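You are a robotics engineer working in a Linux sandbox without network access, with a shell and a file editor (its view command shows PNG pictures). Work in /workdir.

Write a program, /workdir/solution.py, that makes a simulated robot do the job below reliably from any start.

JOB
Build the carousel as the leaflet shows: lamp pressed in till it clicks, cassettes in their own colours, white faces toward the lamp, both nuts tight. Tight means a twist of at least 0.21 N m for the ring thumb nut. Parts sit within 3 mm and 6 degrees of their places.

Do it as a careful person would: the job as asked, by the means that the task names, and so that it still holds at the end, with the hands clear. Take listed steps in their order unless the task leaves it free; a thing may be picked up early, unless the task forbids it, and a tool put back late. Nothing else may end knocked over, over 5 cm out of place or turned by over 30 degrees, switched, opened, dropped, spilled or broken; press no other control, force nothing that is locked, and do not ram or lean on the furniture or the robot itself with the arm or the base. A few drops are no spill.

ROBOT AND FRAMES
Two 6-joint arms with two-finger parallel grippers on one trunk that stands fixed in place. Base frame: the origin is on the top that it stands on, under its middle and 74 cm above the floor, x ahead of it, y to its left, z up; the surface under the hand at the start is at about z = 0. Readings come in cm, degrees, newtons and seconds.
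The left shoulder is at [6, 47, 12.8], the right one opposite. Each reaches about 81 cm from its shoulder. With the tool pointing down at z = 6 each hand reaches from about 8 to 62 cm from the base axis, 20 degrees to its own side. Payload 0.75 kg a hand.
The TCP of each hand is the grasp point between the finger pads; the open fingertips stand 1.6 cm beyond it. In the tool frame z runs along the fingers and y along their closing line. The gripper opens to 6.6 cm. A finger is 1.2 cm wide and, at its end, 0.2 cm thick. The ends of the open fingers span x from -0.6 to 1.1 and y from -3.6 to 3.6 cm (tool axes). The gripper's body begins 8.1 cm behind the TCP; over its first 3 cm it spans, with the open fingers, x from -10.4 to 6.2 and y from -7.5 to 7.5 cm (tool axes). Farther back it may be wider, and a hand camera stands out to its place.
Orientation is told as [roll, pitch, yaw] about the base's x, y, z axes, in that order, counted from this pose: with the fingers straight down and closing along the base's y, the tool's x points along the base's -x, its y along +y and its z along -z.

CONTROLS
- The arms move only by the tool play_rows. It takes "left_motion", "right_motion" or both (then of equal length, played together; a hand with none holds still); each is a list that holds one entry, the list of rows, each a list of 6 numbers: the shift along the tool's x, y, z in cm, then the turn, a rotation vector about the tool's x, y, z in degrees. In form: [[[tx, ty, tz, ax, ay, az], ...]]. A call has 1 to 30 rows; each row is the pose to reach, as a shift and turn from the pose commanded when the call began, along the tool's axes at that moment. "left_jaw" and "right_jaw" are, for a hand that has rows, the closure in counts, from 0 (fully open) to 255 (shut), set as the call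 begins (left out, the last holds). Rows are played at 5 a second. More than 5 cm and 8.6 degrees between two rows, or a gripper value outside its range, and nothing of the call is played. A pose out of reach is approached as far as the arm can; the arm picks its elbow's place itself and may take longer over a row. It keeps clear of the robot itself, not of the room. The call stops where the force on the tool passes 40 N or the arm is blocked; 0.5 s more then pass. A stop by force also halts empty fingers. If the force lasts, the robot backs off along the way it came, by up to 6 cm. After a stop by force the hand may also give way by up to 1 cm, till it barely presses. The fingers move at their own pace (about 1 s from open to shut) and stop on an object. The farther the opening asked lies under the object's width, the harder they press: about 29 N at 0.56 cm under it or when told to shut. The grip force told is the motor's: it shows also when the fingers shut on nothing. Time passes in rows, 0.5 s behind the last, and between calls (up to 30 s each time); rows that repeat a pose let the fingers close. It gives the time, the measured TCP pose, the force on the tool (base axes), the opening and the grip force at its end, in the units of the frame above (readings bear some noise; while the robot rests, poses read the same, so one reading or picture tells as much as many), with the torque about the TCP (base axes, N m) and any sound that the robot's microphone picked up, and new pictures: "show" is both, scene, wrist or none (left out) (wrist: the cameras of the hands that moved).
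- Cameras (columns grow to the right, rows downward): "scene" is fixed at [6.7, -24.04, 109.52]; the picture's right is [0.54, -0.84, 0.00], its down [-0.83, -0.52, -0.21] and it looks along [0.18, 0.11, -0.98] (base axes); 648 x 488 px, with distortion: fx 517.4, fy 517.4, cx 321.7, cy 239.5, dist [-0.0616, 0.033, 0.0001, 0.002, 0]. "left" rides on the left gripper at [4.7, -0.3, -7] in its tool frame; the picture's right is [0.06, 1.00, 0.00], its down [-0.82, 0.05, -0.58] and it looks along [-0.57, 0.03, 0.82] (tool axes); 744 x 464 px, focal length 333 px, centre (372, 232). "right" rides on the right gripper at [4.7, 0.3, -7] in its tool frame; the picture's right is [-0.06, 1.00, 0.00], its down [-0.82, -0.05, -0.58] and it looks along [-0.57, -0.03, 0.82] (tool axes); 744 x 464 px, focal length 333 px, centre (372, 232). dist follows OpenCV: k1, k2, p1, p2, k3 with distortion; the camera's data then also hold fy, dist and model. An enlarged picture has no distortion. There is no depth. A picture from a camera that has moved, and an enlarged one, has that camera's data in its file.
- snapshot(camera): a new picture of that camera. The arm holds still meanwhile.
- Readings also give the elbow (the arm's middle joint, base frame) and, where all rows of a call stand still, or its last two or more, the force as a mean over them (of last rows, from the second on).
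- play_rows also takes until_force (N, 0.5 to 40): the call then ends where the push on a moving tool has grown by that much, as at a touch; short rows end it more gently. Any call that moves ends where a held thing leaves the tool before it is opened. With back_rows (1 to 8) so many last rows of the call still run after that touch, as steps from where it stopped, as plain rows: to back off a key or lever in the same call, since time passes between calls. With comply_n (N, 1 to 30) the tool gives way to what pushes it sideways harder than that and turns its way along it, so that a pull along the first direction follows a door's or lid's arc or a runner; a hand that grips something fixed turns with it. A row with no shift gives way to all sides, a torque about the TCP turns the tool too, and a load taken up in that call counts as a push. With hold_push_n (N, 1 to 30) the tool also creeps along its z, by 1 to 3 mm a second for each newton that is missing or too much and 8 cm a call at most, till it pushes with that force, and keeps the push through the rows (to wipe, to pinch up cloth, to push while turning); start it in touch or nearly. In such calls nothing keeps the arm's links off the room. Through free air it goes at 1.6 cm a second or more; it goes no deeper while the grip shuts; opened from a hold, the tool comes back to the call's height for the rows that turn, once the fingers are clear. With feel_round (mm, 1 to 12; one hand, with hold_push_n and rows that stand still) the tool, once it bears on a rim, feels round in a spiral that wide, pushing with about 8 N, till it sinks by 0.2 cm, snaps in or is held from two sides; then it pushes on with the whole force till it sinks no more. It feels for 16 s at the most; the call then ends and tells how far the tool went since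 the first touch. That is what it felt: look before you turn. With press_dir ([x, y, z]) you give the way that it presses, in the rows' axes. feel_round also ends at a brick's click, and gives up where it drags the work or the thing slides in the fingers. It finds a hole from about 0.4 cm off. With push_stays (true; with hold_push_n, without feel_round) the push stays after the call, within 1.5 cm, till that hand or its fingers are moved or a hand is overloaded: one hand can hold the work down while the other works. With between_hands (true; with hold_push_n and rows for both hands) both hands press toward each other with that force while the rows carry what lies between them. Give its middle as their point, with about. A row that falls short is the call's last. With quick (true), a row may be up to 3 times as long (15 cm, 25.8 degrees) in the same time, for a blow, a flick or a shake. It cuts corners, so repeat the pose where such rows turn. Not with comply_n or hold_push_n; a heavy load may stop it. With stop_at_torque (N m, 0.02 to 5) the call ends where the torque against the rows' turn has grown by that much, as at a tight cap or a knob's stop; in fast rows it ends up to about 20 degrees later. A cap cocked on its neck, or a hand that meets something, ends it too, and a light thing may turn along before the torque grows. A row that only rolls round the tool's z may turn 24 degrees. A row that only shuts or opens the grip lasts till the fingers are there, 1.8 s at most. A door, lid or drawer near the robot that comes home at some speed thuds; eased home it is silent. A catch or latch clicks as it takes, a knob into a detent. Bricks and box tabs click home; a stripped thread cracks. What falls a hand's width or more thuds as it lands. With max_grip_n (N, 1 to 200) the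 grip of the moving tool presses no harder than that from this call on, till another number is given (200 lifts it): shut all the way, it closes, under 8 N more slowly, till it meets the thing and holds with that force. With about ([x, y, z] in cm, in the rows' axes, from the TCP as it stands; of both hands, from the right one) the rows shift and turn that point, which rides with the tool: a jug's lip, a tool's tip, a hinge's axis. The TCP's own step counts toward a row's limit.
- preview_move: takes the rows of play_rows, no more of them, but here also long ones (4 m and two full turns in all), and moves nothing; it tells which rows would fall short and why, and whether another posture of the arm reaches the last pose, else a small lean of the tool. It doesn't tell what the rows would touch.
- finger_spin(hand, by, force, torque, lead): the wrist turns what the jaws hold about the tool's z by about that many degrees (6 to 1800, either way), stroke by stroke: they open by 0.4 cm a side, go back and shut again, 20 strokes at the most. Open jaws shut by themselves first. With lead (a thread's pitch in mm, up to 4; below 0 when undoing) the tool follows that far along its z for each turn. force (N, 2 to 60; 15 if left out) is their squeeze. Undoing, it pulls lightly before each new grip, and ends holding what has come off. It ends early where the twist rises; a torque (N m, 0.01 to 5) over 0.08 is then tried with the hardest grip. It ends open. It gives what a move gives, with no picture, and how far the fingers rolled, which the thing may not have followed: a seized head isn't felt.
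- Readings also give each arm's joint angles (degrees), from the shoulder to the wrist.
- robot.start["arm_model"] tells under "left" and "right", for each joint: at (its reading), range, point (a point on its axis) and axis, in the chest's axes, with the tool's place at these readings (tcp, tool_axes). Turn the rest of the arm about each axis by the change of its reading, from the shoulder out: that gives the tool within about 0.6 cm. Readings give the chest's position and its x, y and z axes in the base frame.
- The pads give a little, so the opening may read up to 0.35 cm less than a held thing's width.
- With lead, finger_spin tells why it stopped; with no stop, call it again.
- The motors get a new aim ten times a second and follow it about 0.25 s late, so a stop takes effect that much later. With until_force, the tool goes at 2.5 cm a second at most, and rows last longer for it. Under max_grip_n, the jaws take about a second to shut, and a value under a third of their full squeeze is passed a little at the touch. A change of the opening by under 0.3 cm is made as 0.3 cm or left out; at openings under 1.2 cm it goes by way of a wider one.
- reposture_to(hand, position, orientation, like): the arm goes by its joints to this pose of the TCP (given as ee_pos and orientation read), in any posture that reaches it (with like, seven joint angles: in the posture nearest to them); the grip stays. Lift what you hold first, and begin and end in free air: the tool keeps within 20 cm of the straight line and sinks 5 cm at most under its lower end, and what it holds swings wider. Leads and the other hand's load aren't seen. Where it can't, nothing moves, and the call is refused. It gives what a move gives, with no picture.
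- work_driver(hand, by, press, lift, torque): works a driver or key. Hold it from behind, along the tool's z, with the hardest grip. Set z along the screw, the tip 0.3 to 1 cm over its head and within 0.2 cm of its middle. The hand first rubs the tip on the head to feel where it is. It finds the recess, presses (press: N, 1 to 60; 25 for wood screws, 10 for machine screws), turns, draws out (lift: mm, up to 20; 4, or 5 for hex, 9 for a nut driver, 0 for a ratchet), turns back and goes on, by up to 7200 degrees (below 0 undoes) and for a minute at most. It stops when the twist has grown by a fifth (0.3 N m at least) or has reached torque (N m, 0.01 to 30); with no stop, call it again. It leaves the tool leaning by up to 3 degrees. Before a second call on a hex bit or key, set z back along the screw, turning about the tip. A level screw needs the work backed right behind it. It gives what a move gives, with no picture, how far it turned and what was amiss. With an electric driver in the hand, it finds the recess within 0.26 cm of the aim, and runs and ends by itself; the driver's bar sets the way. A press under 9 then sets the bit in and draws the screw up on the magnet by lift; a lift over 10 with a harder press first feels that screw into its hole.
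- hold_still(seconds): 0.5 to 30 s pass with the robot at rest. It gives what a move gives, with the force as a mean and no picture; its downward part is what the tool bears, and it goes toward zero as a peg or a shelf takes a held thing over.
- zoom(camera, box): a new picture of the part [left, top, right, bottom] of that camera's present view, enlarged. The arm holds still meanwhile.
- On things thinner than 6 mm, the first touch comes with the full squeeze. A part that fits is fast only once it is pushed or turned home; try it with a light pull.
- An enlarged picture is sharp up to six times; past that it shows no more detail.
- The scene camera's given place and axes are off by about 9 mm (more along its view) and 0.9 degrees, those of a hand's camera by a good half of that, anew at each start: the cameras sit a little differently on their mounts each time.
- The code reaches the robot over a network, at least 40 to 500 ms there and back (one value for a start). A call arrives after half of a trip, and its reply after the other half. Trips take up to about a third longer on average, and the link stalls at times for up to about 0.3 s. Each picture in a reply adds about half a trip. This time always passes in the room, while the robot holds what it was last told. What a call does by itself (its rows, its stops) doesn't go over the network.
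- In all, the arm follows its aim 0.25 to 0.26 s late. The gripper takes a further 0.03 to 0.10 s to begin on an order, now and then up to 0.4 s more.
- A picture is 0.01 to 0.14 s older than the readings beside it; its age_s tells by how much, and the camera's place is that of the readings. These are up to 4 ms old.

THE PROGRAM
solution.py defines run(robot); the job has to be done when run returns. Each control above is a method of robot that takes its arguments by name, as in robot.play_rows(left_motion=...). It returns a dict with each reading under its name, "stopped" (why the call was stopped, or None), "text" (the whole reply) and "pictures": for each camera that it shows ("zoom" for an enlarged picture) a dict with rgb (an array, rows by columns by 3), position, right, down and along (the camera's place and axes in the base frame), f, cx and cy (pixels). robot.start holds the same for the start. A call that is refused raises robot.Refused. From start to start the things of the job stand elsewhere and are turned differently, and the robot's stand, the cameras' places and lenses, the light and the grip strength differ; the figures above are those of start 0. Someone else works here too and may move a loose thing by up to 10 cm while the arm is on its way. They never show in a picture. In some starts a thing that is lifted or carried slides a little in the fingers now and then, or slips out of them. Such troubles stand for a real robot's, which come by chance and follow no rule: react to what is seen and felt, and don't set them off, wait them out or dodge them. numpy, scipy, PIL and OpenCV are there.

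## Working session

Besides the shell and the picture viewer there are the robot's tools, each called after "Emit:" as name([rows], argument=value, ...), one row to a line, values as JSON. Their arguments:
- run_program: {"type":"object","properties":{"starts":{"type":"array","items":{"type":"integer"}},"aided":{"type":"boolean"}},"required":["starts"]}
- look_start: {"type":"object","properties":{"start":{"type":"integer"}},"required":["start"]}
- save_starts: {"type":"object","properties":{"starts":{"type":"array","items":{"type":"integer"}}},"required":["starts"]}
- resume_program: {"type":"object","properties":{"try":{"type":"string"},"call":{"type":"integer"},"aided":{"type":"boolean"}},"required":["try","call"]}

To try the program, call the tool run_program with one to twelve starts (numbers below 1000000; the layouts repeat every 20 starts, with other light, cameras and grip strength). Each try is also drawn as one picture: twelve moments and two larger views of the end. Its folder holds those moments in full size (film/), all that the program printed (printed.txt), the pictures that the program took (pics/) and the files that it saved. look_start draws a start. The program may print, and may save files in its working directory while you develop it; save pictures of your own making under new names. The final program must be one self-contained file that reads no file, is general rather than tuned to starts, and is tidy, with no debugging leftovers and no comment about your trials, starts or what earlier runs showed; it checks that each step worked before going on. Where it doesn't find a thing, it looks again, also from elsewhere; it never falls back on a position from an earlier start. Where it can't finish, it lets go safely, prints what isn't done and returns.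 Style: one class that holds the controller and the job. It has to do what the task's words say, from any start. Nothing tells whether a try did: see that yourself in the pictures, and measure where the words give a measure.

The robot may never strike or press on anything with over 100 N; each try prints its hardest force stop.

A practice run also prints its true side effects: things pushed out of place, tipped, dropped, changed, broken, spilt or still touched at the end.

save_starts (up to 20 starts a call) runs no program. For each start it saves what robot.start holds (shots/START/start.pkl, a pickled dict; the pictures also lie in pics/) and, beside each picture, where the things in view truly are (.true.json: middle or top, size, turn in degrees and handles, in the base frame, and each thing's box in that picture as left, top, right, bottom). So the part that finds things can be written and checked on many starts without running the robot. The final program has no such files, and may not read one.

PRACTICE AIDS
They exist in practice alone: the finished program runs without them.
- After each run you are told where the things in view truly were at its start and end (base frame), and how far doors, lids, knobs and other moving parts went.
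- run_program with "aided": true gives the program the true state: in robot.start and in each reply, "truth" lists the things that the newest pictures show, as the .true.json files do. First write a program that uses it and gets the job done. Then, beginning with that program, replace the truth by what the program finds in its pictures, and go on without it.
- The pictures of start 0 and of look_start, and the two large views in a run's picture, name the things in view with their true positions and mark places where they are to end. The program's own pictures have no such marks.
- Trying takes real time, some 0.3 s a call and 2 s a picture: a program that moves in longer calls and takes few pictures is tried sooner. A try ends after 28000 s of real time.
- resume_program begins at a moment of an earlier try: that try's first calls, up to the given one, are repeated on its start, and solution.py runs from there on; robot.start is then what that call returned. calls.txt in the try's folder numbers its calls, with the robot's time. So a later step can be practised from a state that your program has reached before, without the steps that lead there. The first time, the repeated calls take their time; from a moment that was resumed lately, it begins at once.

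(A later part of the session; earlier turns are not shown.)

```bash
cd /workdir && cat dev/p6_ctrl.py dev/p5_things.py
```

```text
# ---------------------------------------------------------------- the controller and the job

class Carousel:
    """Drives the robot's arms and cameras, and builds the carousel with them."""

    def __init__(self, robot):
        self.robot = robot
        self.left, self.right = self.arms = [make_arm(name, robot.start) for name in ("left", "right")]
        self.read(robot.start)
        for arm in self.arms:
            arm.aim = arm.q + slack(arm, arm.q)[0]
        self.base = make_thing("base", base_model())
        self.lamp, self.sleeve, self.ring = make_lamp(), make_sleeve(), make_ring()
        self.cassettes = [make_cassette(colour) for colour in SLOT_ANGLES]
        self.nuts = [make_nut("first nut", 1), make_nut("second nut", -1)]
        self.parts = [self.lamp, *self.cassettes, self.sleeve, self.ring, *self.nuts]
        self.scene = Record(error=np.eye(4), tint=np.ones(3))
        self.sightings, self.views, self.clicked, self.reply = [], [], False, None

    # ------------------------------------------------------------ moving

    def read(self, reply):
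        for arm in self.arms:
            attitude = Rotation.from_euler("xyz", reply[arm.name + "_orientation"], degrees=True).as_matrix() @ DOWN
            arm.q = refine(arm, np.array(reply[arm.name + "_joint angles"])[JOINTS], pose(attitude, reply[arm.name + "_ee_pos"]))
            arm.width, arm.force = reply[arm.name + "_width"], np.array(reply[arm.name + "_ft_force"])

    def call(self, control, **arguments):
        reply = getattr(self.robot, control)(**arguments)
        self.read(reply)
        sounds = reply["text"].partition("heard:")[2].partition("\n")[0]
        self.clicked |= "snap" in sounds or "click" in sounds
        return reply

    def play(self, arm, aims, opening=None, **options):
        """Play joint commands as rows; False if the call was stopped."""
        if opening is not None:
            options[arm.name + "_jaw"] = int(np.clip(round((OPEN - opening) / OPEN * 255), 0, 255))
        for first in range(0, len(aims), 20):
            origin = inv(forward(arm, arm.aim)[0])
            steps = [origin @ forward(arm, aim)[0] for aim in aims[first:first + 20]]
            options[arm.name + "_motion"] = [[[*map(float, step[:3, 3]), *map(float, rotvec(step))] for step in steps]]
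            self.reply = self.call("play_rows", **options)
            arm.aim = aims[first:first + 20][-1]
            if self.reply["stopped"]:
                arm.aim = arm.q + slack(arm, arm.q)[0]
                return False
        return True

    def follow(self, arm, path, rest=0, **options):
        """Lead the joints along a path, each commanded beyond it by its friction's slack."""
        middle, half = slack(arm, arm.q)
        side, last, aims = np.zeros(6), arm.q, []
        for q in path:
            going = np.abs(q - last) > 0.05
            side, last = np.where(going, np.sign(q - last), side), np.where(going, q, last)
            middle, half = slack(arm, q)
            aims.append(last + middle + half * side)
        start = arm.q
        done = self.play(arm, spaced(arm, [arm.aim] + aims) + aims[-1:] * rest, **options)
        if done:
            middle, half = slack(arm, arm.q)
            offset = arm.aim - arm.q - middle
            offset += 0.6 * (side * (arm.q - start) > 0.25) * (half * side - offset)
            arm.aim = arm.q + middle + np.clip(offset, -half, half)
        return done

    def move(self, arm, T, pace=3.0, pivot=(0, 0, 0), **options):
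        """Move the tool to T so that its pivot goes in a straight line, `pace` cm a row."""
        start, path = tool_pose(arm) @ shift(*pivot), [arm.q]
        step = gap(within_reach(arm, T, pivot, 1.1) @ shift(*pivot), start)
        count = int(max(2, np.ceil(norm(step[:3]) / pace), np.ceil(norm(step[3:]) / 6)))
        for share in np.linspace(0, 1, count + 1)[1:]:
            between = nudge(start, step * share) @ shift(*-np.array(pivot))
            path.append(solve(arm, within_reach(arm, between, pivot, 1.4), path[-1]))
            if path[-1] is None:
                raise Trouble(f"the {arm.name} arm can't reach {T[:3, 3].round()}")
        return self.follow(arm, path[1:], **options)

    def swing(self, arm, T, **options):
        """Move the tool to T by its joints, at an evenly changing height and clear of the fixtures."""
        goal, start = solve(arm, T), tool_pose(arm)
        if goal is None:
            raise Trouble(f"the {arm.name} arm can't reach {T[:3, 3].round()}")
        path, count = [], int(max(2, np.abs(goal - arm.q).max() / 7.5, norm(gap(T, start)[:3]) / 3.5))
        for share in np.linspace(0, 1, count + 1)[1:]:
            q = arm.q + (goal - arm.q) * share
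            between = tool_pose(arm, q)
            between[2, 3] = max(between[2, 3], start[2, 3] + (T[2, 3] - start[2, 3]) * share)
            clear = solve(arm, kept_clear(arm, between), q)
            path.append(q if clear is None else clear)
        return self.follow(arm, path, **options)

    def settle(self, arm, T, point=(0, 0, 0), within=0.07, tries=4):
        """Step down to T until a point that rides with the tool lies where T puts it; False if the arm was stopped.

        Coming from above leaves the joints' friction set for going on straight down.
        """
        for _ in range(tries):
            if not all(self.move(arm, shift(z=height) @ T, pivot=point) for height in (0.5, 0.25, 0)):
                return False
            miss = gap(T @ shift(*point), tool_pose(arm) @ shift(*point))
            if norm(miss[:2]) < within and (norm(miss[3:]) < 8 * within or stretch(arm, T) > 1):
                break
        return True

    def descend(self, arm, T, pace, newtons):
        """Go down to T, on past the joints' friction but not past an obstacle; how far above T the tool stays."""
        newtons += 2.5 * np.clip(stretch(arm, T) + 6.5, 0, 5)
        above = tool_pose(arm)[2, 3] - T[2, 3] + 0.5
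        while not self.move(arm, T, pace, until_force=newtons):
            before, above = above, tool_pose(arm)[2, 3] - T[2, 3]
            if above > before - 0.2 or above < 0.3:
                return above
        return 0.0

    def push(self, arm, newtons, point):
        """Press straight down for a moment through a point in the tool's frame, then ease off."""
        relaxed = arm.q + slack(arm, arm.q)[0]
        beyond = strain(arm, [0, 0, -newtons], point)
        self.play(arm, spaced(arm, [arm.aim] + [relaxed + beyond * share for share in (0.25, 0.5, 0.7, 0.85, 1, 1, 1)]))
        self.play(arm, spaced(arm, [arm.aim] + [arm.q + slack(arm, arm.q)[0] + beyond * share for share in (0.5, 0)]))

    def roll(self, arm, angle, step=24.0, rest=0, **options):
        """Turn the tool about its own axis alone, `step` degrees a row; False if the call was stopped."""
        count = int(np.ceil(abs(angle) / step))
        rows = [[0, 0, 0, 0, 0, float(wrap(angle * min(k + 1, count) / count))] for k in range(count + rest)]
        self.reply = self.call("play_rows", **{arm.name + "_motion": [rows]}, **options)
        arm.aim = arm.q + slack(arm, arm.q)[0] if self.reply["stopped"] else arm.aim + [0, 0, 0, 0, 0, angle]
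        return not self.reply["stopped"]

    def grip(self, arm, opening, **options):
        self.play(arm, [arm.aim], opening, **options)

    # ------------------------------------------------------------ looking

    def look(self, arm):
        picture = self.robot.snapshot(camera=arm.name)["pictures"][arm.name]
        view = make_view(picture)
        view.arm, view.tint, view.width = arm, arm.tint, arm.width
        arm.q = view.q = refine(arm, arm.q, view.pose @ inv(arm.told_mount))
        self.place_view(view)
        hide_fingers(view, view.tool, arm.width)
        return view

    def place_view(self, view):
        view.tool = tool_pose(view.arm, view.q)
        view.pose = view.tool @ view.arm.mount

    def look_from_above(self):
        view = make_view(self.robot.snapshot(camera="scene")["pictures"]["scene"])
        view.pose, view.tint = self.scene.error @ view.pose, self.scene.tint
        for arm in self.arms:
            T, _, joints = forward(arm, arm.q + arm.offsets)
            spine = [joints[0], joints[1], joints[2], joints[4], apply(T, [0, 0, -7])]
            for a, b in zip(spine, spine[1:]):
                hide(view, project(view, np.array([a, b])), int(3.5 * view.f / norm(b - view.pose[:3, 3])))
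        return view

    def viewpoint(self, arm, target, facing, pitch, distance):
        """A tool pose from which the clear part of the hand's picture is filled by the target."""
        T = hand_pose((0, 0, 0), facing, pitch)
        T[:3, 3] = target - apply(T, arm.mount[:3, 3] + distance * unit(np.array([-0.28, 0, 1])))
        return within_reach(arm, T, apply(inv(T), target))

    def find_fingers(self, arm):
        """See where the camera sits on its gripper."""
        self.play(arm, [arm.aim], 3.0, show="wrist")
        picture = self.reply["pictures"][arm.name]
        arm.told_mount = arm.mount = inv(forward(arm, arm.q)[0]) @ camera_pose(picture)
        for opening in (3.0, OPEN):
            self.grip(arm, opening)
            view = make_view(self.robot.snapshot(camera=arm.name)["pictures"][arm.name])
            view.pose = arm.mount
            found = fit(view, fingers_model(arm.width), np.eye(4), [0.5] * 6, 40)
            if found.share > 0.5:
                self.sightings.append(Record(arm=arm, q=None, seen=inv(view.pose) @ found.pose))
                arm.mount = shift(*-found.pose[:3, 3]) @ arm.mount

    def calibrate(self):
        """Find the joint offsets and camera mounts that best agree with all sightings; gives the worst misfit."""
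        anchor = level(self.base.pose)

        def misfit(x):
            for arm, own in zip(self.arms, x[:24].reshape(2, 12)):
                arm.offsets, arm.mount = own[:6], nudge(arm.told_mount, own[6:])
            self.base.pose = nudge(anchor, np.r_[x[24:26], 0, 0, 0, x[26]])
            misses = [x[:24] / np.tile(np.repeat([1.5, 3.0, 0.4, 0.5], 3), 2), x[24:] / 20]
            for s in self.sightings:
                if s.q is None:
                    misses.append(gap(s.arm.mount @ s.seen, np.eye(4)) / np.repeat([0.05, 0.5], 3))
                else:
                    misses.append(gap(tool_pose(s.arm, s.q) @ s.arm.mount @ s.seen, self.base.pose) / np.repeat([0.06, 0.15], 3))
            return np.concatenate(misses)

        best = least_squares(misfit, np.zeros(27), max_nfev=8)
        return np.abs(misfit(best.x)[27:]).max(initial=0)


# ---------------------------------------------------------------- the things: how each is found, held and placed

OPEN = 6.61
FLOOR, CLEAR_HEIGHT, MAST_RADIUS = 0.3, 16.0, 6.0
LEAFLET = Record(x=51.0, y=-21.0, half_width=38.0, top=29.0)  # the room that is left to the leaflet behind the trays
TABLE = np.array([[x, y, 0] for x in np.arange(8, 58, 0.6) for y in np.arange(-74, 38, 0.6)
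                  if x < LEAFLET.x or abs(y - LEAFLET.y) > 29])
SURE = 0.55  # the support from the pictures at which a search ends
DETOUR = 4.0  # the drawback of setting a thing down on the way
TOUCH = -0.1  # the room at which the gripper surely touches something
NUT_HOLD = 2.05  # how high above its foot a nut is held
STROKE = 144.0  # the wrist's roll to either side in turning a nut
TIGHT = 0.28  # N m; the slow stroke that stops at this twist ends about a third above it
BASE_SHOTS = {"right": ((0, 0, 32), (-90, 0, 32), (-45, 20, 32), (45, 20, 32), (100, 0, 32)),
              "left": ((0, 25, 38), (-50, 10, 36), (50, 10, 36))}  # facing, pitch, distance
LOOKOUTS = {"right": ((25, 30, -60), (0, 24, 0), (-25, 30, 60)),
            "left": ((25, 28, 20), (55, 42, 35), (72, 40, -40))}  # azimuth and distance from the shoulder, facing
GRIPPER_BODY = np.r_[  # points on its rail, on its cameras' housings and round the wrist, in the tool's frame
    [[x, y, z] for x in (-2.2, 2.2) for y in np.linspace(-7.5, 7.5, 9) for z in (-8.1, -10.5)],
    [[x, y * side, z] for side in (-1, 0, 1) for x, y, z in (
        (5.2, 1.2, -6), (6.2, 1.2, -7.2), (5.2, 1.2, -9), (-4, 2.8, -8.1), (-6, 2.8, -8.1), (-8.2, 2.8, -8.7),
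        (-10.4, 2.8, -9.3), (-10.4, 2.8, -12))],
    polar(3.5, np.arange(40) * 45, np.repeat([-12.5, -15, -17.5, -20, -22.5], 8))]
Trouble = RuntimeError


def round_about(radius, z, count=8):
    return polar(radius, np.arange(count) * 360 / count, z)


def upright(*heights):
    return np.array([[0, 0, z] for z in heights])


def grasps_from_above(height, facings, pitches=(0,), leans=(0,), slides=(0,)):
    """Tool poses in a thing's frame, each with its drawback."""
    return [(shift(slide, 0, height) @ hand_pose((0, 0, 0), facing, pitch) @ turn(x=side),
             abs(pitch) / 8 + abs(side) + abs(slide)) for facing in facings for pitch in pitches for side in leans for slide in slides]


def make_thing(name, shape, **facts):
    """A part of the carousel: what is known of its kind, and what has been learnt about this one."""
    kind = dict(
        colour=None,  # the stuff by which it is told from others
        probes=(),  # what the pictures should show, and not show, round its axis
        floor=FLOOR,  # the height of its foot when it stands on the bench
        yaws=(0,),  # the turns about its axis that look different
        wobble=0.5, topple=110,  # how far it may lean when it stands, and when it has tumbled
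        round_sided=True,
        grasps=(),  # tool poses in its frame, each with its drawback
        waists=(),  # where along its axis it is held when it has tumbled
        width=0.0, spare=0.0,  # what the fingers hold, and how much wider they open
        goals=(), entry=0.0, leeway=0.12,  # its places on the base, the height at which it meets them, how exactly
        detours=0)  # how reluctantly it is set down on the way
    learnt = dict(pose=None, tumbled=False, seat=None, view=None, failed=[], not_at=[])
    return Record(name=name, shape=shape, **{**kind, **facts}, **learnt)


def make_cassette(colour):
    probes = [(colour, upright(9.7), 1), (colour, upright(1.5, 3.7, 5.7, 7.5), 0.8), (colour, round_about(2.9, 9.7), -1)]
    return make_thing(colour + " cassette", cassette_model(colour), colour=colour, probes=probes, yaws=range(0, 360, 15),
                      grasps=grasps_from_above(9.2, (0, 180), (0, -12, 12, -24, 24), (0, -4, 4), (0, -0.6, 0.6)),
                      waists=(8, 6.5, 5), width=1.2, spare=1.3, round_sided=False, goals=[slot(colour)], entry=SLOT_TOP)


def make_lamp():
    probes = [("brass", upright(10), 1), ("white", upright(8.7, 1.9), 0.5), ("brass", round_about(1.3, 9.6), -1),
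              ("brass", upright(0.7), 0.3)]
    return make_thing("lamp", lamp_model(), colour="brass", probes=probes, floor=0.6,
                      grasps=grasps_from_above(9.6, range(0, 360, 15), range(0, 41, 4)), waists=(9,), width=1.85, spare=1.75,
                      goals=[turn(z=yaw) @ shift(z=2.2) for yaw in range(0, 360, 15)], entry=SOCKET_TOP, detours=2)


def make_sleeve():
    probes = [("black", round_about(2.15, 10.9), 1), ("amber", upright(3.2, 5.2, 7.2), 0.8),
              ("black", round_about(3.2, 10.7), -0.7)]
    return make_thing("filter sleeve", sleeve_model(), probes=probes,
                      grasps=grasps_from_above(11, range(0, 360, 15), range(0, 31, 6)), waists=(10.2,), width=4.6, spare=1.6,
                      goals=[turn(z=yaw) @ shift(z=PLATE_TOP) for yaw in range(0, 360, 15)], entry=2.77)


def make_ring():
    probes = [("edge", round_about(radius, z, 16), 1) for radius, z in ((8.7, 0.8), (6.58, 0.8), (2.8, 2.4))]
    probes += [("edge", round_about(7.65, 0.8, 16), -1.5), ("edge", round_about(4.7, 0.8), -0.5)]
    return make_thing("top ring", ring_model(), probes=probes, floor=0.9, yaws=range(0, 180, 10), wobble=5, topple=0,
                      grasps=grasps_from_above(2.65, (90, 270), (0, -10, 10)), width=5.7, spare=1.0,
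                      goals=[turn(z=yaw) @ shift(z=POST_TOP) for yaw in (0, 180)], entry=STUD_TOP, leeway=0.06)


def make_nut(name, side):
    probes = [("brass", upright(1.7), 1), ("white", round_about(1.0, 1.7), 0.5), ("brass", round_about(1.1, 1.7), -1.5)]
    goals = [shift(PITCH_RADIUS * side, 0, POST_TOP + 0.96) @ turn(z=yaw) for yaw in range(0, 360, 15)]
    return make_thing(name, nut_model(), colour="brass", probes=probes, yaws=range(0, 72, 12), topple=40,
                      grasps=grasps_from_above(NUT_HOLD, range(0, 360, 18), (0, 10, 20, 30)), waists=(1.1,), width=2.95,
                      spare=1.3, goals=goals, entry=STUD_TOP, leeway=0.06)


def grasps_for(thing, place):
    """The grasps for a thing at a place. One that has tumbled is best taken at a slant that lets the hand stand it up."""
    if lean(place) < 12 or not thing.topple:
        return thing.grasps
    floor, upward = apply(place, thing.shape.points)[:, 2].min(), heading(place[2])
    grasps = [(grasp, cost + lean(place) / 8) for grasp, cost in thing.grasps if lean(place) < 40 and grasp[2, 3] > 5]
    for waist in thing.waists:
        for slant in np.unique(np.maximum(0, lean(place) - np.array([42, 32, 20, 0]))):
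            for facing, pitch in ((upward + 180, slant), (upward, -slant)):
                facing = facing if thing.round_sided else 90 * round(facing / 90)
                T = place @ hand_pose((0, 0, waist), facing, pitch) @ shift(-0.3, 0, -0.8)
                T[2, 3] += max(0, floor + 0.3 - apply(T, FINGERTIP + [[-0.3, 0, 0], [0.9, 0, 0]])[:, 2].min())
                effort = max(slant, lean(place) - slant) / 10 if stands_up(inv(T) @ place) else 14 + (lean(place) - slant) / 10
                grasps.append((inv(place) @ T, effort + (thing.waists[0] - waist) / 5 + 2 * (pitch > 30)))
    return grasps


def stands_up(grip):
    """Whether a thing held thus can be stood upright with the hand well above the bench."""
    return lean(grip) > 115 and apply(inv(grip), GRIPPER_BODY)[:, 2].min() > 2


def resting(thing, grip):
    """How a thing held thus is put on the bench at the origin: upright if it can be, else flat."""
    if stands_up(grip):
        return np.eye(4)
    T = pose(DOWN) @ turn(y=np.degrees(np.arctan(grip[2, 2] / grip[0, 2]))) @ grip
    return shift(*-apply(T, thing.shape.middle)[:2], -apply(T, thing.shape.points)[:, 2].min()) @ T


def span(thing, grasp):
    """How wide a thing is between the fingers."""
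    return thing.width if thing.round_sided or abs(grasp[1, 1]) > 0.7 else thing.shape.size[0]


def gape(thing, grasp):
    return min(OPEN, span(thing, grasp) + thing.spare)


def spread_of(thing, tumbled):
    """How far a thing may shift and turn from where it is thought to rest."""
    tilt = 6 if tumbled else thing.wobble
    return [1, 1, 0.3 + tilt / 8, tilt, tilt, 6]


def same_way(thing, T):
    """Of the poses that look like T, the one nearest to the thing's last known pose."""
    period = 1 if len(thing.yaws) == 1 else thing.yaws[-1] + thing.yaws[1]
    turned = heading((inv(thing.pose) @ T)[:3, 0])
    return T @ turn(z=wrap(turned, period) - turned)


def best_sweeps(view, shape, poses, shifts, count):
    """The most promising poses, each at its best shift."""
    score = sweep(view, shape, poses, shifts)
    return [shift(*shifts[score[i].argmax()]) @ poses[i] for i in np.argsort(-score.max(1))[:count]]


def tinged(view, thing, T):
    """From 0 to 1, how well a thing at T shows the colour that tells it from others."""
    if thing.colour is None:
        return 1.0
    return float(ramp(coloured(view, thing.shape, T, thing.colour), *(0.15, 0.5) if thing.round_sided else (0.45, 0.75)))


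def recognise(view, thing, place, tumbled, reach, guesses=()):
    """Fit a thing, turned any way about its axis, within `reach` cm of a place."""
    best, spread, middle = Record(share=-1.0), spread_of(thing, tumbled), shift(*thing.shape.middle)
    about = shift(*(place @ middle if tumbled else place)[:3, 3])
    pixels = (0.8 if tumbled else 0.45) * view.f / norm((place @ middle)[:3, 3] - view.pose[:3, 3])
    ends = [place] + [place @ middle @ turn(y=180) @ inv(middle)] * (lean(place) > 60)
    swings = [about @ turn(z=angle) @ inv(about) for angle in ((0, -9, 9) if lean(place) > 30 else (0,))]
    starts = [best_sweeps(view, thing.shape, [swing @ end @ turn(z=yaw) for swing in swings for yaw in thing.yaws],
                          grid(reach, 0.3), 4) for end in ends]
    for start in [*guesses, *(start for pair in zip(*starts) for start in pair)]:
        found = fit(view, thing.shape, start, spread, pixels, about=about)
        if not thing.round_sided and facing_margin(view, thing, found.pose) < 0:
            found = fit(view, thing.shape, found.pose @ turn(z=180), spread, 3, about=about)
        found.share *= tinged(view, thing, found.pose)
        best = found if found.share > best.share + 0.03 else best
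        if best.share > 0.75 and not tumbled:
            break
    best.tumbled = tumbled
    return best


def facing_margin(view, thing, T):
    """By how much the view favours a cassette's white face being where T has it; a grazing view tells nothing."""
    white, votes = likeness(view, "white") * (1 - likeness(view, thing.colour)), []
    for sign, yaw in ((1, 0), (-1, 180)):
        pixels, made_of, _ = surface(view, thing.shape, T @ turn(z=yaw))
        votes += list(sign * (2 * pick(white, pixels[made_of == STUFFS.index("white")]) - 1))
    eye = apply(inv(T), view.pose[:3, 3]) - thing.shape.middle
    return float(sum(votes) / (len(votes) + 15) * ramp(abs(unit(eye)[1]), 0.13, 0.22))


def standing_places(thing, views, cells):
    """Where a thing most likely stands, of the cells."""
    cells = cells + [0, 0, thing.floor]
    return [shift(*cell) for cell in cells[peaks(cells, vote(views, cells, thing.probes)[0], 4, 2.5)]]


def tumbled_places(thing, views, cells):
    """Where a thing most likely rests over the cells in any other way: first its top is sought, then its axis."""
    if not thing.topple:
        return []
    top = thing.probes[0][1].mean(0)
    probes = [(stuff, points - top, weight) for stuff, points, weight in thing.probes]
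    tops = np.concatenate([cells + [0, 0, z] for z in np.arange(0.9, top[2] + 2.5, 0.6)])
    for spot, count in (([(probes[0][0], upright(0), 1)], 20000), ([(probes[0][0], upright(0), 1), probes[2]], 700)):
        tops = tops[np.argsort(-vote(views, tops, spot)[0])[:count]]
    turns = np.array([rot((0, 0, way)) @ rot((0, tilt, 0)) for tilt in range(10, thing.topple + 1, 10)
                      for way in np.arange(0, 360, 10 / np.sin(np.radians(tilt)))])
    score = vote(views, tops, probes, turns) - 0.1 * np.sin(2 * np.arccos(turns[:, 2, 2:])) ** 2
    score[tops[:, 2] < top[2] * turns[:, 2, 2:] - 0.5] = 0
    return [pose(turns[score[:, i].argmax()], tops[i]) @ shift(*-top) for i in peaks(tops, score.max(0), 6, 1.5)]


def support(thing, views, T):
    """How well the views agree on a thing's pose; spots where it wasn't found before count less."""
    shares = [refit(view, thing.shape, T, [0.5] * 3 + [0.05] * 3, 14).share * tinged(view, thing, T) for view in views]
    misses = sum(norm(apply(T, thing.shape.middle) - spot) < 2.5 for spot in thing.not_at)
    return sum(max(0, share - 0.3) for share in shares) / 2 ** misses


def clearest_views(views, points, others):
    """The three views that show the points largest and least hidden by other things."""
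    worth = []
    for view in views:
        eye, seen = view.pose[:3, 3], shows(view, project(view, points))
        for shape, T in others:
            seen &= cast(shape, T, eye, unit(points - eye))[0] > norm(points - eye) - 0.5
        worth.append((0.2 + 0.8 * seen.mean()) ** 3 * seen.any() * view.f / norm(points[0] - eye))
    return [views[i] for i in np.argsort(worth)[::-1][:3] if worth[i] > 0.5]


def find(thing, views, cells, others):
    """The best fit of a thing on any of the cells, with the views' support for it."""
    best = Record(pose=None, tumbled=False, support=0.1)
    for tumbled, places in ((False, standing_places), (True, tumbled_places)):
        for place in places(thing, views, cells):
            clearest = clearest_views(views, apply(place, thing.shape.points[::9]), others)
            for found in (recognise(view, thing, place, tumbled, 1.2) for view in clearest):
                found.support = support(thing, clearest, found.pose) / (1 + tumbled) if found.share > 0.3 else 0
                best = found if found.support > best.support else best
            if best.support > SURE:
                return best
    return best


def find_base(view, shape, cells):
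    """The base's fit at one of the cells, found by the colours of its slots."""
    probes = [(colour, apply(slot(colour), [[-1.2, 0, 1.2], [1.2, 0, 1.2]]), 1 / 8) for colour in SLOT_ANGLES]
    yaws = np.arange(0, 360, 10)
    scores = vote([view], cells, probes, [rot((0, 0, yaw)) for yaw in yaws])
    best = Record(pose=None, share=0.0)
    for index in peaks(cells, scores.max(0), 3, 4):
        near = [shift(*cells[index]) @ turn(z=yaws[scores[:, index].argmax()] + more) for more in (-8, -4, 0, 4, 8)]
        best = best_of(best, fit(view, shape, best_sweeps(view, shape, near, grid(1.5, 0.3), 1)[0], [2, 2, 2, 4, 4, 6], 14))
        if best.share > 0.5:
            break
    return best


def gripper_points(opening):
    """Points all over the fingers and the gripper's body, in the tool's frame."""
    layers = ((1.6, 0.25, -0.3, 0.9), (0.6, 0.65, -0.7, 1.1), (-0.5, 1.1, -1.1, 1.3), (-1.5, 1.55, -1.5, 1.5),
              (-3, 2, -2.1, 2.1), (-4.5, 2.5, -2.7, 2.7), (-6.3, 2.5, -2.7, 2.7))
    fingers = [[x, side * (opening / 2 + y), z] for side in (-1, 1) for z, y, back, front in layers
               for x in (back, (back + front) / 2, front)]
    return np.r_[fingers, GRIPPER_BODY]


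def fixtures(points):
    """How far the points stay from the leaflet, and how far from the mast between the arms."""
    x, y, z = points.T
    beside = np.maximum(np.abs(y - LEAFLET.y) - LEAFLET.half_width, z - LEAFLET.top)
    return np.maximum(LEAFLET.x - x + z / 2, 2 * beside).min(), (np.hypot(x, y) + np.minimum(z, 15) / 5).min() - MAST_RADIUS


def carried_points(arm, T):
    """Points all over the hand and its load, with the tool at T."""
    load = [] if arm.load is None else [apply(arm.grip, arm.load.shape.points)]
    return apply(T, np.concatenate([gripper_points(arm.width), *load]))


def headroom(arm, T):
    """By how much the hand and its load are higher than is needed to pass over everything on the bench."""
    return carried_points(arm, T)[:, 2].min() - CLEAR_HEIGHT


def kept_clear(arm, T):
    """T, drawn back or pushed forward if the hand or its load would come near the leaflet or the mast."""
    leaflet, mast = fixtures(carried_points(arm, T))
    return shift(x=max(0, 2 - mast) - max(0, 3 - leaflet)) @ T


def raised(arm, T):
    """T, lifted above everything on the bench."""
    return within_reach(arm, kept_clear(arm, shift(z=max(0, -headroom(arm, T))) @ T), lowest(arm))


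def clutter(view, thing, grasp):
    """The share of the place where the fingers come down that is crossed by other things' edges."""
    points = np.stack(np.meshgrid(np.arange(-0.6, 1.2, 0.2), span(thing, grasp) / 2 + np.arange(0.15, 1.5, 0.15), (1.6, 0.9, 0.2)), -1)
    points = apply(thing.pose @ grasp, np.concatenate([points, points * [1, -1, 1]]).reshape(-1, 3))
    own = Record(hidden=np.zeros_like(view.hidden))
    hide(own, project(view, apply(thing.pose, thing.shape.points)))
    pixels = project(view, points)
    return float(np.mean(pick(likeness(view, "edge"), pixels) * shows(view, pixels) * (pick(own.hidden, pixels) == 0)))


def distance_to(thing, T, points):
    """How far the nearest of the points lies outside the thing's bounds."""
    local, half = apply(inv(T), points) - thing.shape.middle, thing.shape.size / 2
    if thing.round_sided:
        local, half = np.c_[norm(local[:, :2]), local[:, 2]], half[1:]
    beyond = np.abs(local) - half
    return float((norm(np.maximum(beyond, 0)) + np.minimum(beyond.max(1), 0)).min())
```

```bash
cd /workdir && cat dev/p3_vision.py dev/p4_arm.py
```

```text
# ---------------------------------------------------------------- pictures

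def camera_pose(picture):
    """The camera's pose as the picture tells it: x right, y down, z along the view."""
    axes = np.c_[picture["right"], picture["down"], picture["along"]]
    return pose(Rotation.from_matrix(axes).as_matrix(), picture["position"])


def make_view(picture):
    rgb = np.ascontiguousarray(picture["rgb"])
    f, centre = picture["f"], np.array([picture["cx"], picture["cy"]]) - 0.5
    if picture.get("dist") is not None:
        given, plain = ([[f, 0, centre[0]], [0, fy, centre[1]], [0, 0, 1]] for fy in (picture.get("fy", f), f))
        rgb = cv2.undistort(rgb, np.array(given), np.array(picture["dist"], float), None, np.array(plain))
    return Record(rgb=rgb, f=f, centre=centre, size=np.array(rgb.shape[1::-1]),
                  pose=camera_pose(picture), tint=np.ones(3), hidden=np.zeros(rgb.shape[:2], np.uint8), maps={})


def project(view, points):
    local = apply(inv(view.pose), points)
    return view.f * local[..., :2] / np.maximum(local[..., 2:], 0.1) + view.centre


def rays(view, pixels):
    flat = (np.asarray(pixels, float) - view.centre) / view.f
    return unit(np.concatenate([flat, np.ones_like(flat[..., :1])], -1)) @ view.pose[:3, :3].T


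def pick(image, pixels):
    index = np.clip(np.rint(pixels), 0, np.array(image.shape[1::-1]) - 1).astype(int)
    return image[index[..., 1], index[..., 0]]


def sample(image, pixels):
    pixels = pixels.astype(np.float32)
    return cv2.remap(image, pixels[..., 0], pixels[..., 1], cv2.INTER_LINEAR, borderMode=cv2.BORDER_REPLICATE)


def shows(view, pixels, margin=1):
    return ((pixels >= margin) & (pixels <= view.size - 1 - margin)).all(-1) & (pick(view.hidden, pixels) == 0)


def hide(view, pixels, margin=3):
    corners = cv2.convexHull(np.clip(pixels, -5000, 5000).round().astype(np.int32))
    cv2.fillConvexPoly(view.hidden, corners, 1)
    cv2.polylines(view.hidden, [corners], True, 1, 2 * margin + 1)


def hide_fingers(view, tool, width):
    for side in (-1, 1):
        pixels = project(view, apply(tool, finger_corners(width, side)))
        inner = pixels[4] + (pixels[4] - pixels[2])
        hide(view, np.r_[pixels, [inner]])
        hide(view, np.array([pixels[5], inner, pixels[5] + [900 * side, -30], inner + [900 * side, 0]]))


def likeness(view, stuff, faded=False):
    """For each pixel, from 0 to 1, how much it looks like that stuff, or like it with a sheen that fades it."""
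    name = "faded " * (faded and stuff in TINGES) + stuff
    if name not in view.maps:
        rgb = view.rgb.astype(np.float32)
        if stuff == "edge":
            like = ramp(norm(cv2.morphologyEx(np.sqrt(rgb + 8), cv2.MORPH_GRADIENT, np.ones((3, 3)))), 1, 3)
        else:
            smooth = cv2.GaussianBlur(rgb, (0, 0), 0.8) / np.float32(255 * view.tint)
            like = colour_likeness(stuff, *cv2.split(cv2.cvtColor(smooth, cv2.COLOR_RGB2HSV)), faded)
        view.maps[name] = np.rint(255 * like).astype(np.uint8)
    return view.maps[name] * np.float32(1 / 255)


def colour_likeness(stuff, hue, sat, val, faded):
    if stuff == "black":
        return ramp(val, 0.45, 0.28)
    if stuff == "glass":
        return ramp(val, 0.15, 0.3)
    if stuff == "white":
        return ramp(sat, 0.30, 0.18) * ramp(val, 0.25, 0.40)
    if stuff in ("grey", "metal"):
        return ramp(sat, 0.35, 0.20) if stuff == "grey" else ramp(sat, 0.6, 0.4)
    centre, width, palest = TINGES[stuff]
    tinged = ramp(np.abs(wrap(hue - centre)), 1.6 * width, width) * ramp(val, 0.05, 0.10)
    like = tinged * ramp(sat, palest, palest + 0.15)
    if stuff in ("brown", "orange"):
        vivid = ramp(sat + 0.6 * val, 0.76, 0.94)
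        like *= 0.15 + 0.85 * (vivid if stuff == "orange" else 1 - vivid)
    if faded:
        like = np.maximum(like, 0.7 * tinged * ramp(sat, palest / 4, palest / 2))
    return np.maximum(like, 0.4 * ramp(val, 0.30, 0.20)) if stuff == "brown" else like


# ---------------------------------------------------------------- laying a model on the pictures' edges

def visible_edges(view, shape, T, others=(), most=900, aside=1.5):
    """A model's edge points that the view should show, and what lies on either side of each."""
    eye = view.pose[:3, 3]
    points, ways = outline(shape, apply(inv(T), eye))
    world = apply(T, points)
    pixels, far = project(view, world), norm(world - eye)
    along = project(view, world + 0.01 * ways @ T[:3, :3].T) - pixels
    covered = np.cumsum(np.minimum(norm(along) * SPACING / 0.01, 2)) // 2
    keep = np.flatnonzero(shows(view, pixels, 3) & (np.diff(covered, prepend=0) > 0))
    keep = keep[np.linspace(0, len(keep) - 1, min(2 * most, len(keep))).astype(int)]
    keep = keep[cast(shape, T, eye, unit(world[keep] - eye))[0] > far[keep] - 0.12]
    across = unit(along[keep])[:, ::-1] * [-1, 1]
    beside = rays(view, np.concatenate([pixels[keep] + side * across for side in (-aside, aside)]))
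    depth, made_of = cast(shape, T, eye, beside)
    clear = np.ones(len(keep), bool)
    for other, place in others:
        nearer = cast(other, place, eye, beside)[0]
        clear &= (nearer.reshape(2, -1) > far[keep] - 0.1).all(0)
        made_of[nearer < depth] = 0
    return Record(view=view, points=points[keep[clear]], pixels=pixels[keep[clear]], across=across[clear],
                  stuffs=made_of.reshape(2, -1)[:, clear])


def scan(edges, reach):
    """Note the picture's edges across each model point, and how well their colours suit it."""
    view, pad = edges.view, 3
    steps = np.arange(-reach - pad, reach + pad + 1)
    track = edges.pixels[:, None] + steps[:, None] * edges.across[:, None]
    along = edges.across[:, None, ::-1] * [1, -1]
    rgb = view.rgb.astype(np.float32)
    colours = np.sqrt(sum(sample(rgb, track + k * along) for k in (-2, -1, 0, 1, 2)) / 5 + 8)
    slope = norm(colours[:, 2:] - colours[:, :-2])
    before, here, after = slope[:, 1:-3], slope[:, 2:-2], slope[:, 3:-1]
    fraction = (after - before) / np.maximum(4 * here - 2 * (before + after), 1e-6)
    edges.offsets = steps[pad:-pad] + np.clip(fraction, -0.5, 0.5)
    edges.strength = np.where((here >= before) & (here > after), here ** 2 / (here ** 2 + 0.8 ** 2) + 0.04 * here, 0)
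    edges.strength *= shows(view, track[:, pad:-pad])
    far, near = (np.s_[:, :-2 * pad], np.s_[:, 2 * pad:]), (np.s_[:, 1:-5], np.s_[:, 5:-1])
    for k in (0, 1):
        for index in set(edges.stuffs[k]) - {0}:
            rows = edges.stuffs[k] == index
            like = sample(likeness(view, STUFFS[index], True), track[rows])
            edges.strength[rows] *= 0.03 + np.maximum(like[far[k]], like[near[k]])
            if index >= len(PLAIN):
                like = sample(likeness(view, STUFFS[index]), track[rows])
                border = (edges.stuffs[1 - k][rows] != index)[:, None]
                edges.strength[rows] *= np.where(border, 1 - 0.8 * like[far[1 - k]], 1)


def match(edges, T, blur):
    """How far each point lies from its edge (pixels), how sure that is, and how it changes as T is nudged."""
    view, arm = edges.view, edges.points @ T[:3, :3].T
    local = apply(inv(view.pose), arm + T[:3, 3])
    moved = ((project(view, arm + T[:3, 3]) - edges.pixels) * edges.across).sum(1)
    apart = edges.offsets - moved[:, None]
    odds = edges.strength * np.exp(-0.5 * (apart / blur) ** 2)
    total = odds.sum(1)
    grad = np.c_[edges.across, -(edges.across * local[:, :2]).sum(1) / local[:, 2]] * view.f / local[:, 2:]
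    grad = grad @ view.pose[:3, :3].T
    return (odds * apart).sum(1) / (total + 1e-9), total / (total + 0.15), np.c_[grad, np.radians(np.cross(arm, grad))]


def fit(view, shape, start, spread, reach=12, others=(), about=None):
    """The pose that lays a model on the view's edges, and the share of its edges that were found.

    It is sought within `reach` pixels of `start`; `spread` is how far it may shift and turn in the frame `about`.
    """
    T, about = start, shift(*start[:3, 3]) if about is None else about
    lever = np.kron(np.eye(2), about[:3, :3].T)
    lever[:3, 3:] = about[:3, :3].T @ np.radians(np.cross(np.eye(3), about[:3, 3] - start[:3, 3])).T
    prior = lever.T @ np.diag(1 / np.asarray(spread, float) ** 2) @ lever
    blurs = [0.9, 0.9]
    while blurs[0] < reach / 2.2:
        blurs.insert(0, blurs[0] * 1.8)
    for blur in blurs:
        edges = visible_edges(view, shape, T, others, 900 if blur < 2 else 450)
        if len(edges.points) <= 8:
            return Record(pose=start, share=0.0)
        scan(edges, int(3 * blur + 2))
        for _ in range(5):
            miss, sure, slope = match(edges, T, blur)
            weight = sure / (1.5 * blur) ** 2
            info = slope.T @ (slope * weight[:, None]) + prior
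            T = nudge(T, np.linalg.solve(info, slope.T @ (weight * miss) + prior @ gap(start, T)))
    return Record(pose=T, share=float(np.mean(sure * (np.abs(miss) < 1.2))))


def best_of(*fits):
    return max(fits, key=lambda found: found.share)


def refit(view, shape, start, spread, reach, others=(), about=None):
    """Fit a model that has most likely stayed put: it is sought farther off only if that fits clearly better."""
    best = None
    for pixels in (3, 7, 14, 28, 50):
        if pixels <= reach and (best is None or best.share < 0.8):
            found = fit(view, shape, start, spread, pixels, others, about)
            best = found if best is None or found.share > best.share + 0.04 else best
    return best


def surface(view, shape, T):
    """Pixels all over a model, with what it is made of there and how high that lies."""
    corners, eye = project(view, apply(T, shape.points)), view.pose[:3, 3]
    pixels = np.stack(np.meshgrid(*np.linspace(corners.min(0), corners.max(0), 40).T), -1).reshape(-1, 2)
    depth, made_of = cast(shape, T, eye, rays(view, pixels))
    hit = shows(view, pixels) & (made_of > 0)
    return pixels[hit], made_of[hit], eye[2] + depth[hit] * rays(view, pixels[hit])[:, 2]


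def coloured(view, shape, T, stuff):
    """How much of what should be this stuff looks like it, judged on the well lit top where that shows."""
    pixels, made_of, heights = surface(view, shape, T)
    own = made_of == STUFFS.index(stuff)
    top = own & (heights > apply(T, shape.points)[:, 2].max() - 0.1)
    return float(pick(likeness(view, stuff), pixels[top if top.sum() > 12 else own]).mean()) if own.any() else 0.0


def sweep(view, shape, poses, shifts):
    """How well the model's borders suit the view, for each pose and each shift of it."""
    score = np.zeros((len(poses), len(shifts)))
    for i, T in enumerate(poses):
        aside = max(1.5, 0.25 * view.f / norm(apply(T, shape.middle) - view.pose[:3, 3]))
        edges = visible_edges(view, shape, T, (), 120, aside)
        border = edges.stuffs[0] != edges.stuffs[1]
        if border.sum() < 8:
            continue
        world, stuffs = apply(T, edges.points[border]), edges.stuffs[:, border]
        pixels = project(view, world + shifts[:, None])
        sides = [pixels + side * edges.across[border] for side in (-aside, aside)]
        suit = ramp(norm(np.sqrt(pick(view.rgb, sides[0]) + 8.0) - np.sqrt(pick(view.rgb, sides[1]) + 8.0)), 0.3, 2.0)
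        for k in (0, 1):
            for index in set(stuffs[k]) - {0}:
                rows, like = stuffs[k] == index, likeness(view, STUFFS[index])
                suit[:, rows] *= pick(like, sides[k][:, rows])
                if index >= len(PLAIN):
                    suit[:, rows] *= 1 - 0.8 * pick(like, sides[1 - k][:, rows])
        seen = shows(view, pixels)
        score[i] = (suit * seen).sum(1) / (seen.sum(1) + 20)
    return score


def grid(reach, step):
    ticks = np.arange(-round(reach / step), round(reach / step) + 1) * step
    return np.array([[x, y, 0.0] for x in ticks for y in ticks])


def vote(views, cells, probes, turns=np.eye(3)[None]):
    """How well the views suit a thing at each cell, for each turn. A probe is a stuff, points round the cell, a weight."""
    total, count = np.zeros((2, len(turns), len(cells)))
    for view in views:
        inside = np.flatnonzero(shows(view, project(view, cells + [0, 0, probes[0][1][0, 2]])))
        if not len(inside):
            continue
        spread = 1 + 2 * round(0.4 * view.f / np.median(norm(cells[inside] - view.pose[:3, 3])))
        for stuff, points, weight in probes:
            like = likeness(view, stuff)
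            if weight > 0:
                like = cv2.dilate(like, np.ones((spread, spread)))
            for k, turned in enumerate(turns):
                pixels = project(view, cells[inside, None] + points @ turned.T)
                seen = shows(view, pixels)
                total[k, inside] += weight * (pick(like, pixels) * seen).mean(1)
                count[k, inside] += max(weight, 0) * seen.mean(1)
    return total / (count + 0.5)


def peaks(cells, score, count, apart):
    """The indices of the best cells that lie well apart."""
    score, best = score.copy(), []
    while len(best) < count and score.max() > 0.05:
        best.append(score.argmax())
        score[norm(cells - cells[best[-1]]) < apart] = 0
    return best


# ---------------------------------------------------------------- the arms' kinematics

JOINTS = [0, 1, 3, 4, 5, 6]
WRIST_REACH = 58.5
FINGERTIP = np.array([0, 0, 1.6])
STIFFNESS = np.array([200, 225, 450, 100, 140, 26])  # N m per radian


def make_arm(name, start):
    """`q` are the joints as read, `aim` as commanded; `offsets` and `mount` turn readings into true poses."""
    chain, chest = start["arm_model"][name], pose(np.transpose(start["chest axes"]), start["chest position"])
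    points = apply(chest, np.array(chain["point"])[JOINTS])
    home = chest @ pose(Rotation.from_matrix(np.transpose(chain["tool_axes"])).as_matrix(), chain["tcp"])
    return Record(name=name, side=np.sign(points[1, 1]), shoulder=points[1], points=points, home=home,
                  axes=unit(np.array(chain["axis"], float)[JOINTS]) @ chest[:3, :3].T,
                  zero=np.array(chain["at"], float)[JOINTS], limits=np.array(chain["range"], float)[JOINTS],
                  wrist=apply(inv(home), points[4]), offsets=np.zeros(6), mount=None, told_mount=None, tint=np.ones(3),
                  q=None, aim=None, width=None, force=None, load=None, grip=None)


def forward(arm, q):
    """The tool's pose, how each joint nudges it (per degree), and the joints' places."""
    T, axes, points = np.eye(4), [], []
    for axis, point, angle in zip(arm.axes, arm.points, q - arm.zero):
        axes.append(T[:3, :3] @ axis)
        points.append(apply(T, point))
        R = rot(axis * angle)
        T = T @ pose(R, point - R @ point)
    T, axes, points = T @ arm.home, np.array(axes), np.array(points)
    return T, np.c_[np.radians(np.cross(axes, T[:3, 3] - points)), axes].T, points


def tool_pose(arm, q=None):
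    """Where the tool truly is at these readings."""
    return forward(arm, (arm.q if q is None else q) + arm.offsets)[0]


def solve(arm, T, seed=None):
    """The joint readings that truly put the tool at T, with the elbow up and the wrist bent down; None if there are none."""
    wrist = apply(T, arm.wrist) - arm.shoulder
    if norm(wrist) > WRIST_REACH + 1.7:
        return None
    if seed is None:
        waist = arm.zero[0] + wrap(heading(wrist) - heading(arm.points[4] - arm.shoulder)) * arm.axes[0, 2]
        seed = np.array([waist, 0, 90, 0, 90, 0])
        now, slope, _ = forward(arm, seed)
        seed[5] = rotvec(inv(now) @ T)[2] * np.sign(slope[3:, 5] @ now[:3, 2])
    q = seed + arm.offsets
    for _ in range(40):
        now, slope, _ = forward(arm, q)
        miss = gap(T, now)
        if norm(miss) < 0.003:
            q -= arm.offsets
            q[5] = wrap(q[5])
            return q if (q > arm.limits[:, 0] + 3).all() and (q < arm.limits[:, 1] - 3).all() else None
        step = np.linalg.solve(slope.T @ slope + 1e-4 * np.eye(6), slope.T @ miss)
        q += step * min(1, 25 / np.abs(step).max())
    return None


def stretch(arm, T):
    """By how much a tool pose lies beyond the arm's easy reach."""
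    return norm(apply(T, arm.wrist) - arm.shoulder) - WRIST_REACH


def within_reach(arm, T, pivot, beyond=0.0):
    """T, leant toward the shoulder about a pivot (in the tool's frame) as little as the arm needs."""
    point = apply(T, pivot)
    axis = unit(np.cross(point - arm.shoulder, [0, 0, 1]))
    for angle in np.arange(0, 70, 0.5):
        leant = shift(*point) @ turn(*axis * angle) @ shift(*-point) @ T
        if stretch(arm, leant) <= beyond:
            break
    return leant


def lowest(arm):
    """The point of the hand or its load that hangs lowest, in the tool's frame."""
    return FINGERTIP if arm.load is None else arm.grip[:3, 3]


def slack(arm, q):
    """The middle and the half width of the band within which each joint's command leaves it at rest."""
    T, _, points = forward(arm, q)
    out = norm((points[4] - arm.shoulder)[:2])
    droop = 0.55 * T[:3, 2] @ unit((points[4] - arm.shoulder) * [1, 1, 0])
    return (np.array([0, -0.045 * (out - 13), -0.4, 0, -0.05 - droop, 0]),
            np.array([0.14, 0.38 + 0.014 * out, 0.45, 0.16, 0.27, 0.15]))


def strain(arm, force, point):
    """How far the joints' commands must lie beyond the joints for a force (N) at a point in the tool's frame."""
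    T, slope, _ = forward(arm, arm.q + arm.offsets)
    torques = slope.T @ np.r_[np.degrees(force), np.cross(T[:3, :3] @ point, force)] / 100
    return np.degrees(torques / STIFFNESS)


def refine(arm, q, told):
    """Joint readings, sharpened by the tool pose that is read with them."""
    now, slope, _ = forward(arm, q)
    weights = np.array([100, 100, 100, 10, 10, 10.0])
    return q + np.linalg.solve(slope.T @ (slope * weights[:, None]) + np.eye(6), slope.T @ (weights * gap(told, now)))


def hand_pose(position, facing, pitch=0.0):
    """The tool pointing down with its camera looking along the heading `facing`, then pitched that way."""
    return pose(rot((0, 0, facing)) @ rot((0, -pitch, 0)) @ DOWN, position)


def spaced(arm, aims):
    """The commands after the first, with more put between them where a row would be too long."""
    poses, out = [forward(arm, aim)[0] for aim in aims], []
    for a, b, A, B in zip(aims, aims[1:], poses, poses[1:]):
        step = gap(B, A)
        out += list(np.linspace(a, b, 2 + int(max(norm(step[:3]) / 4.6, norm(step[3:]) / 8.3)))[1:])
    return out
```

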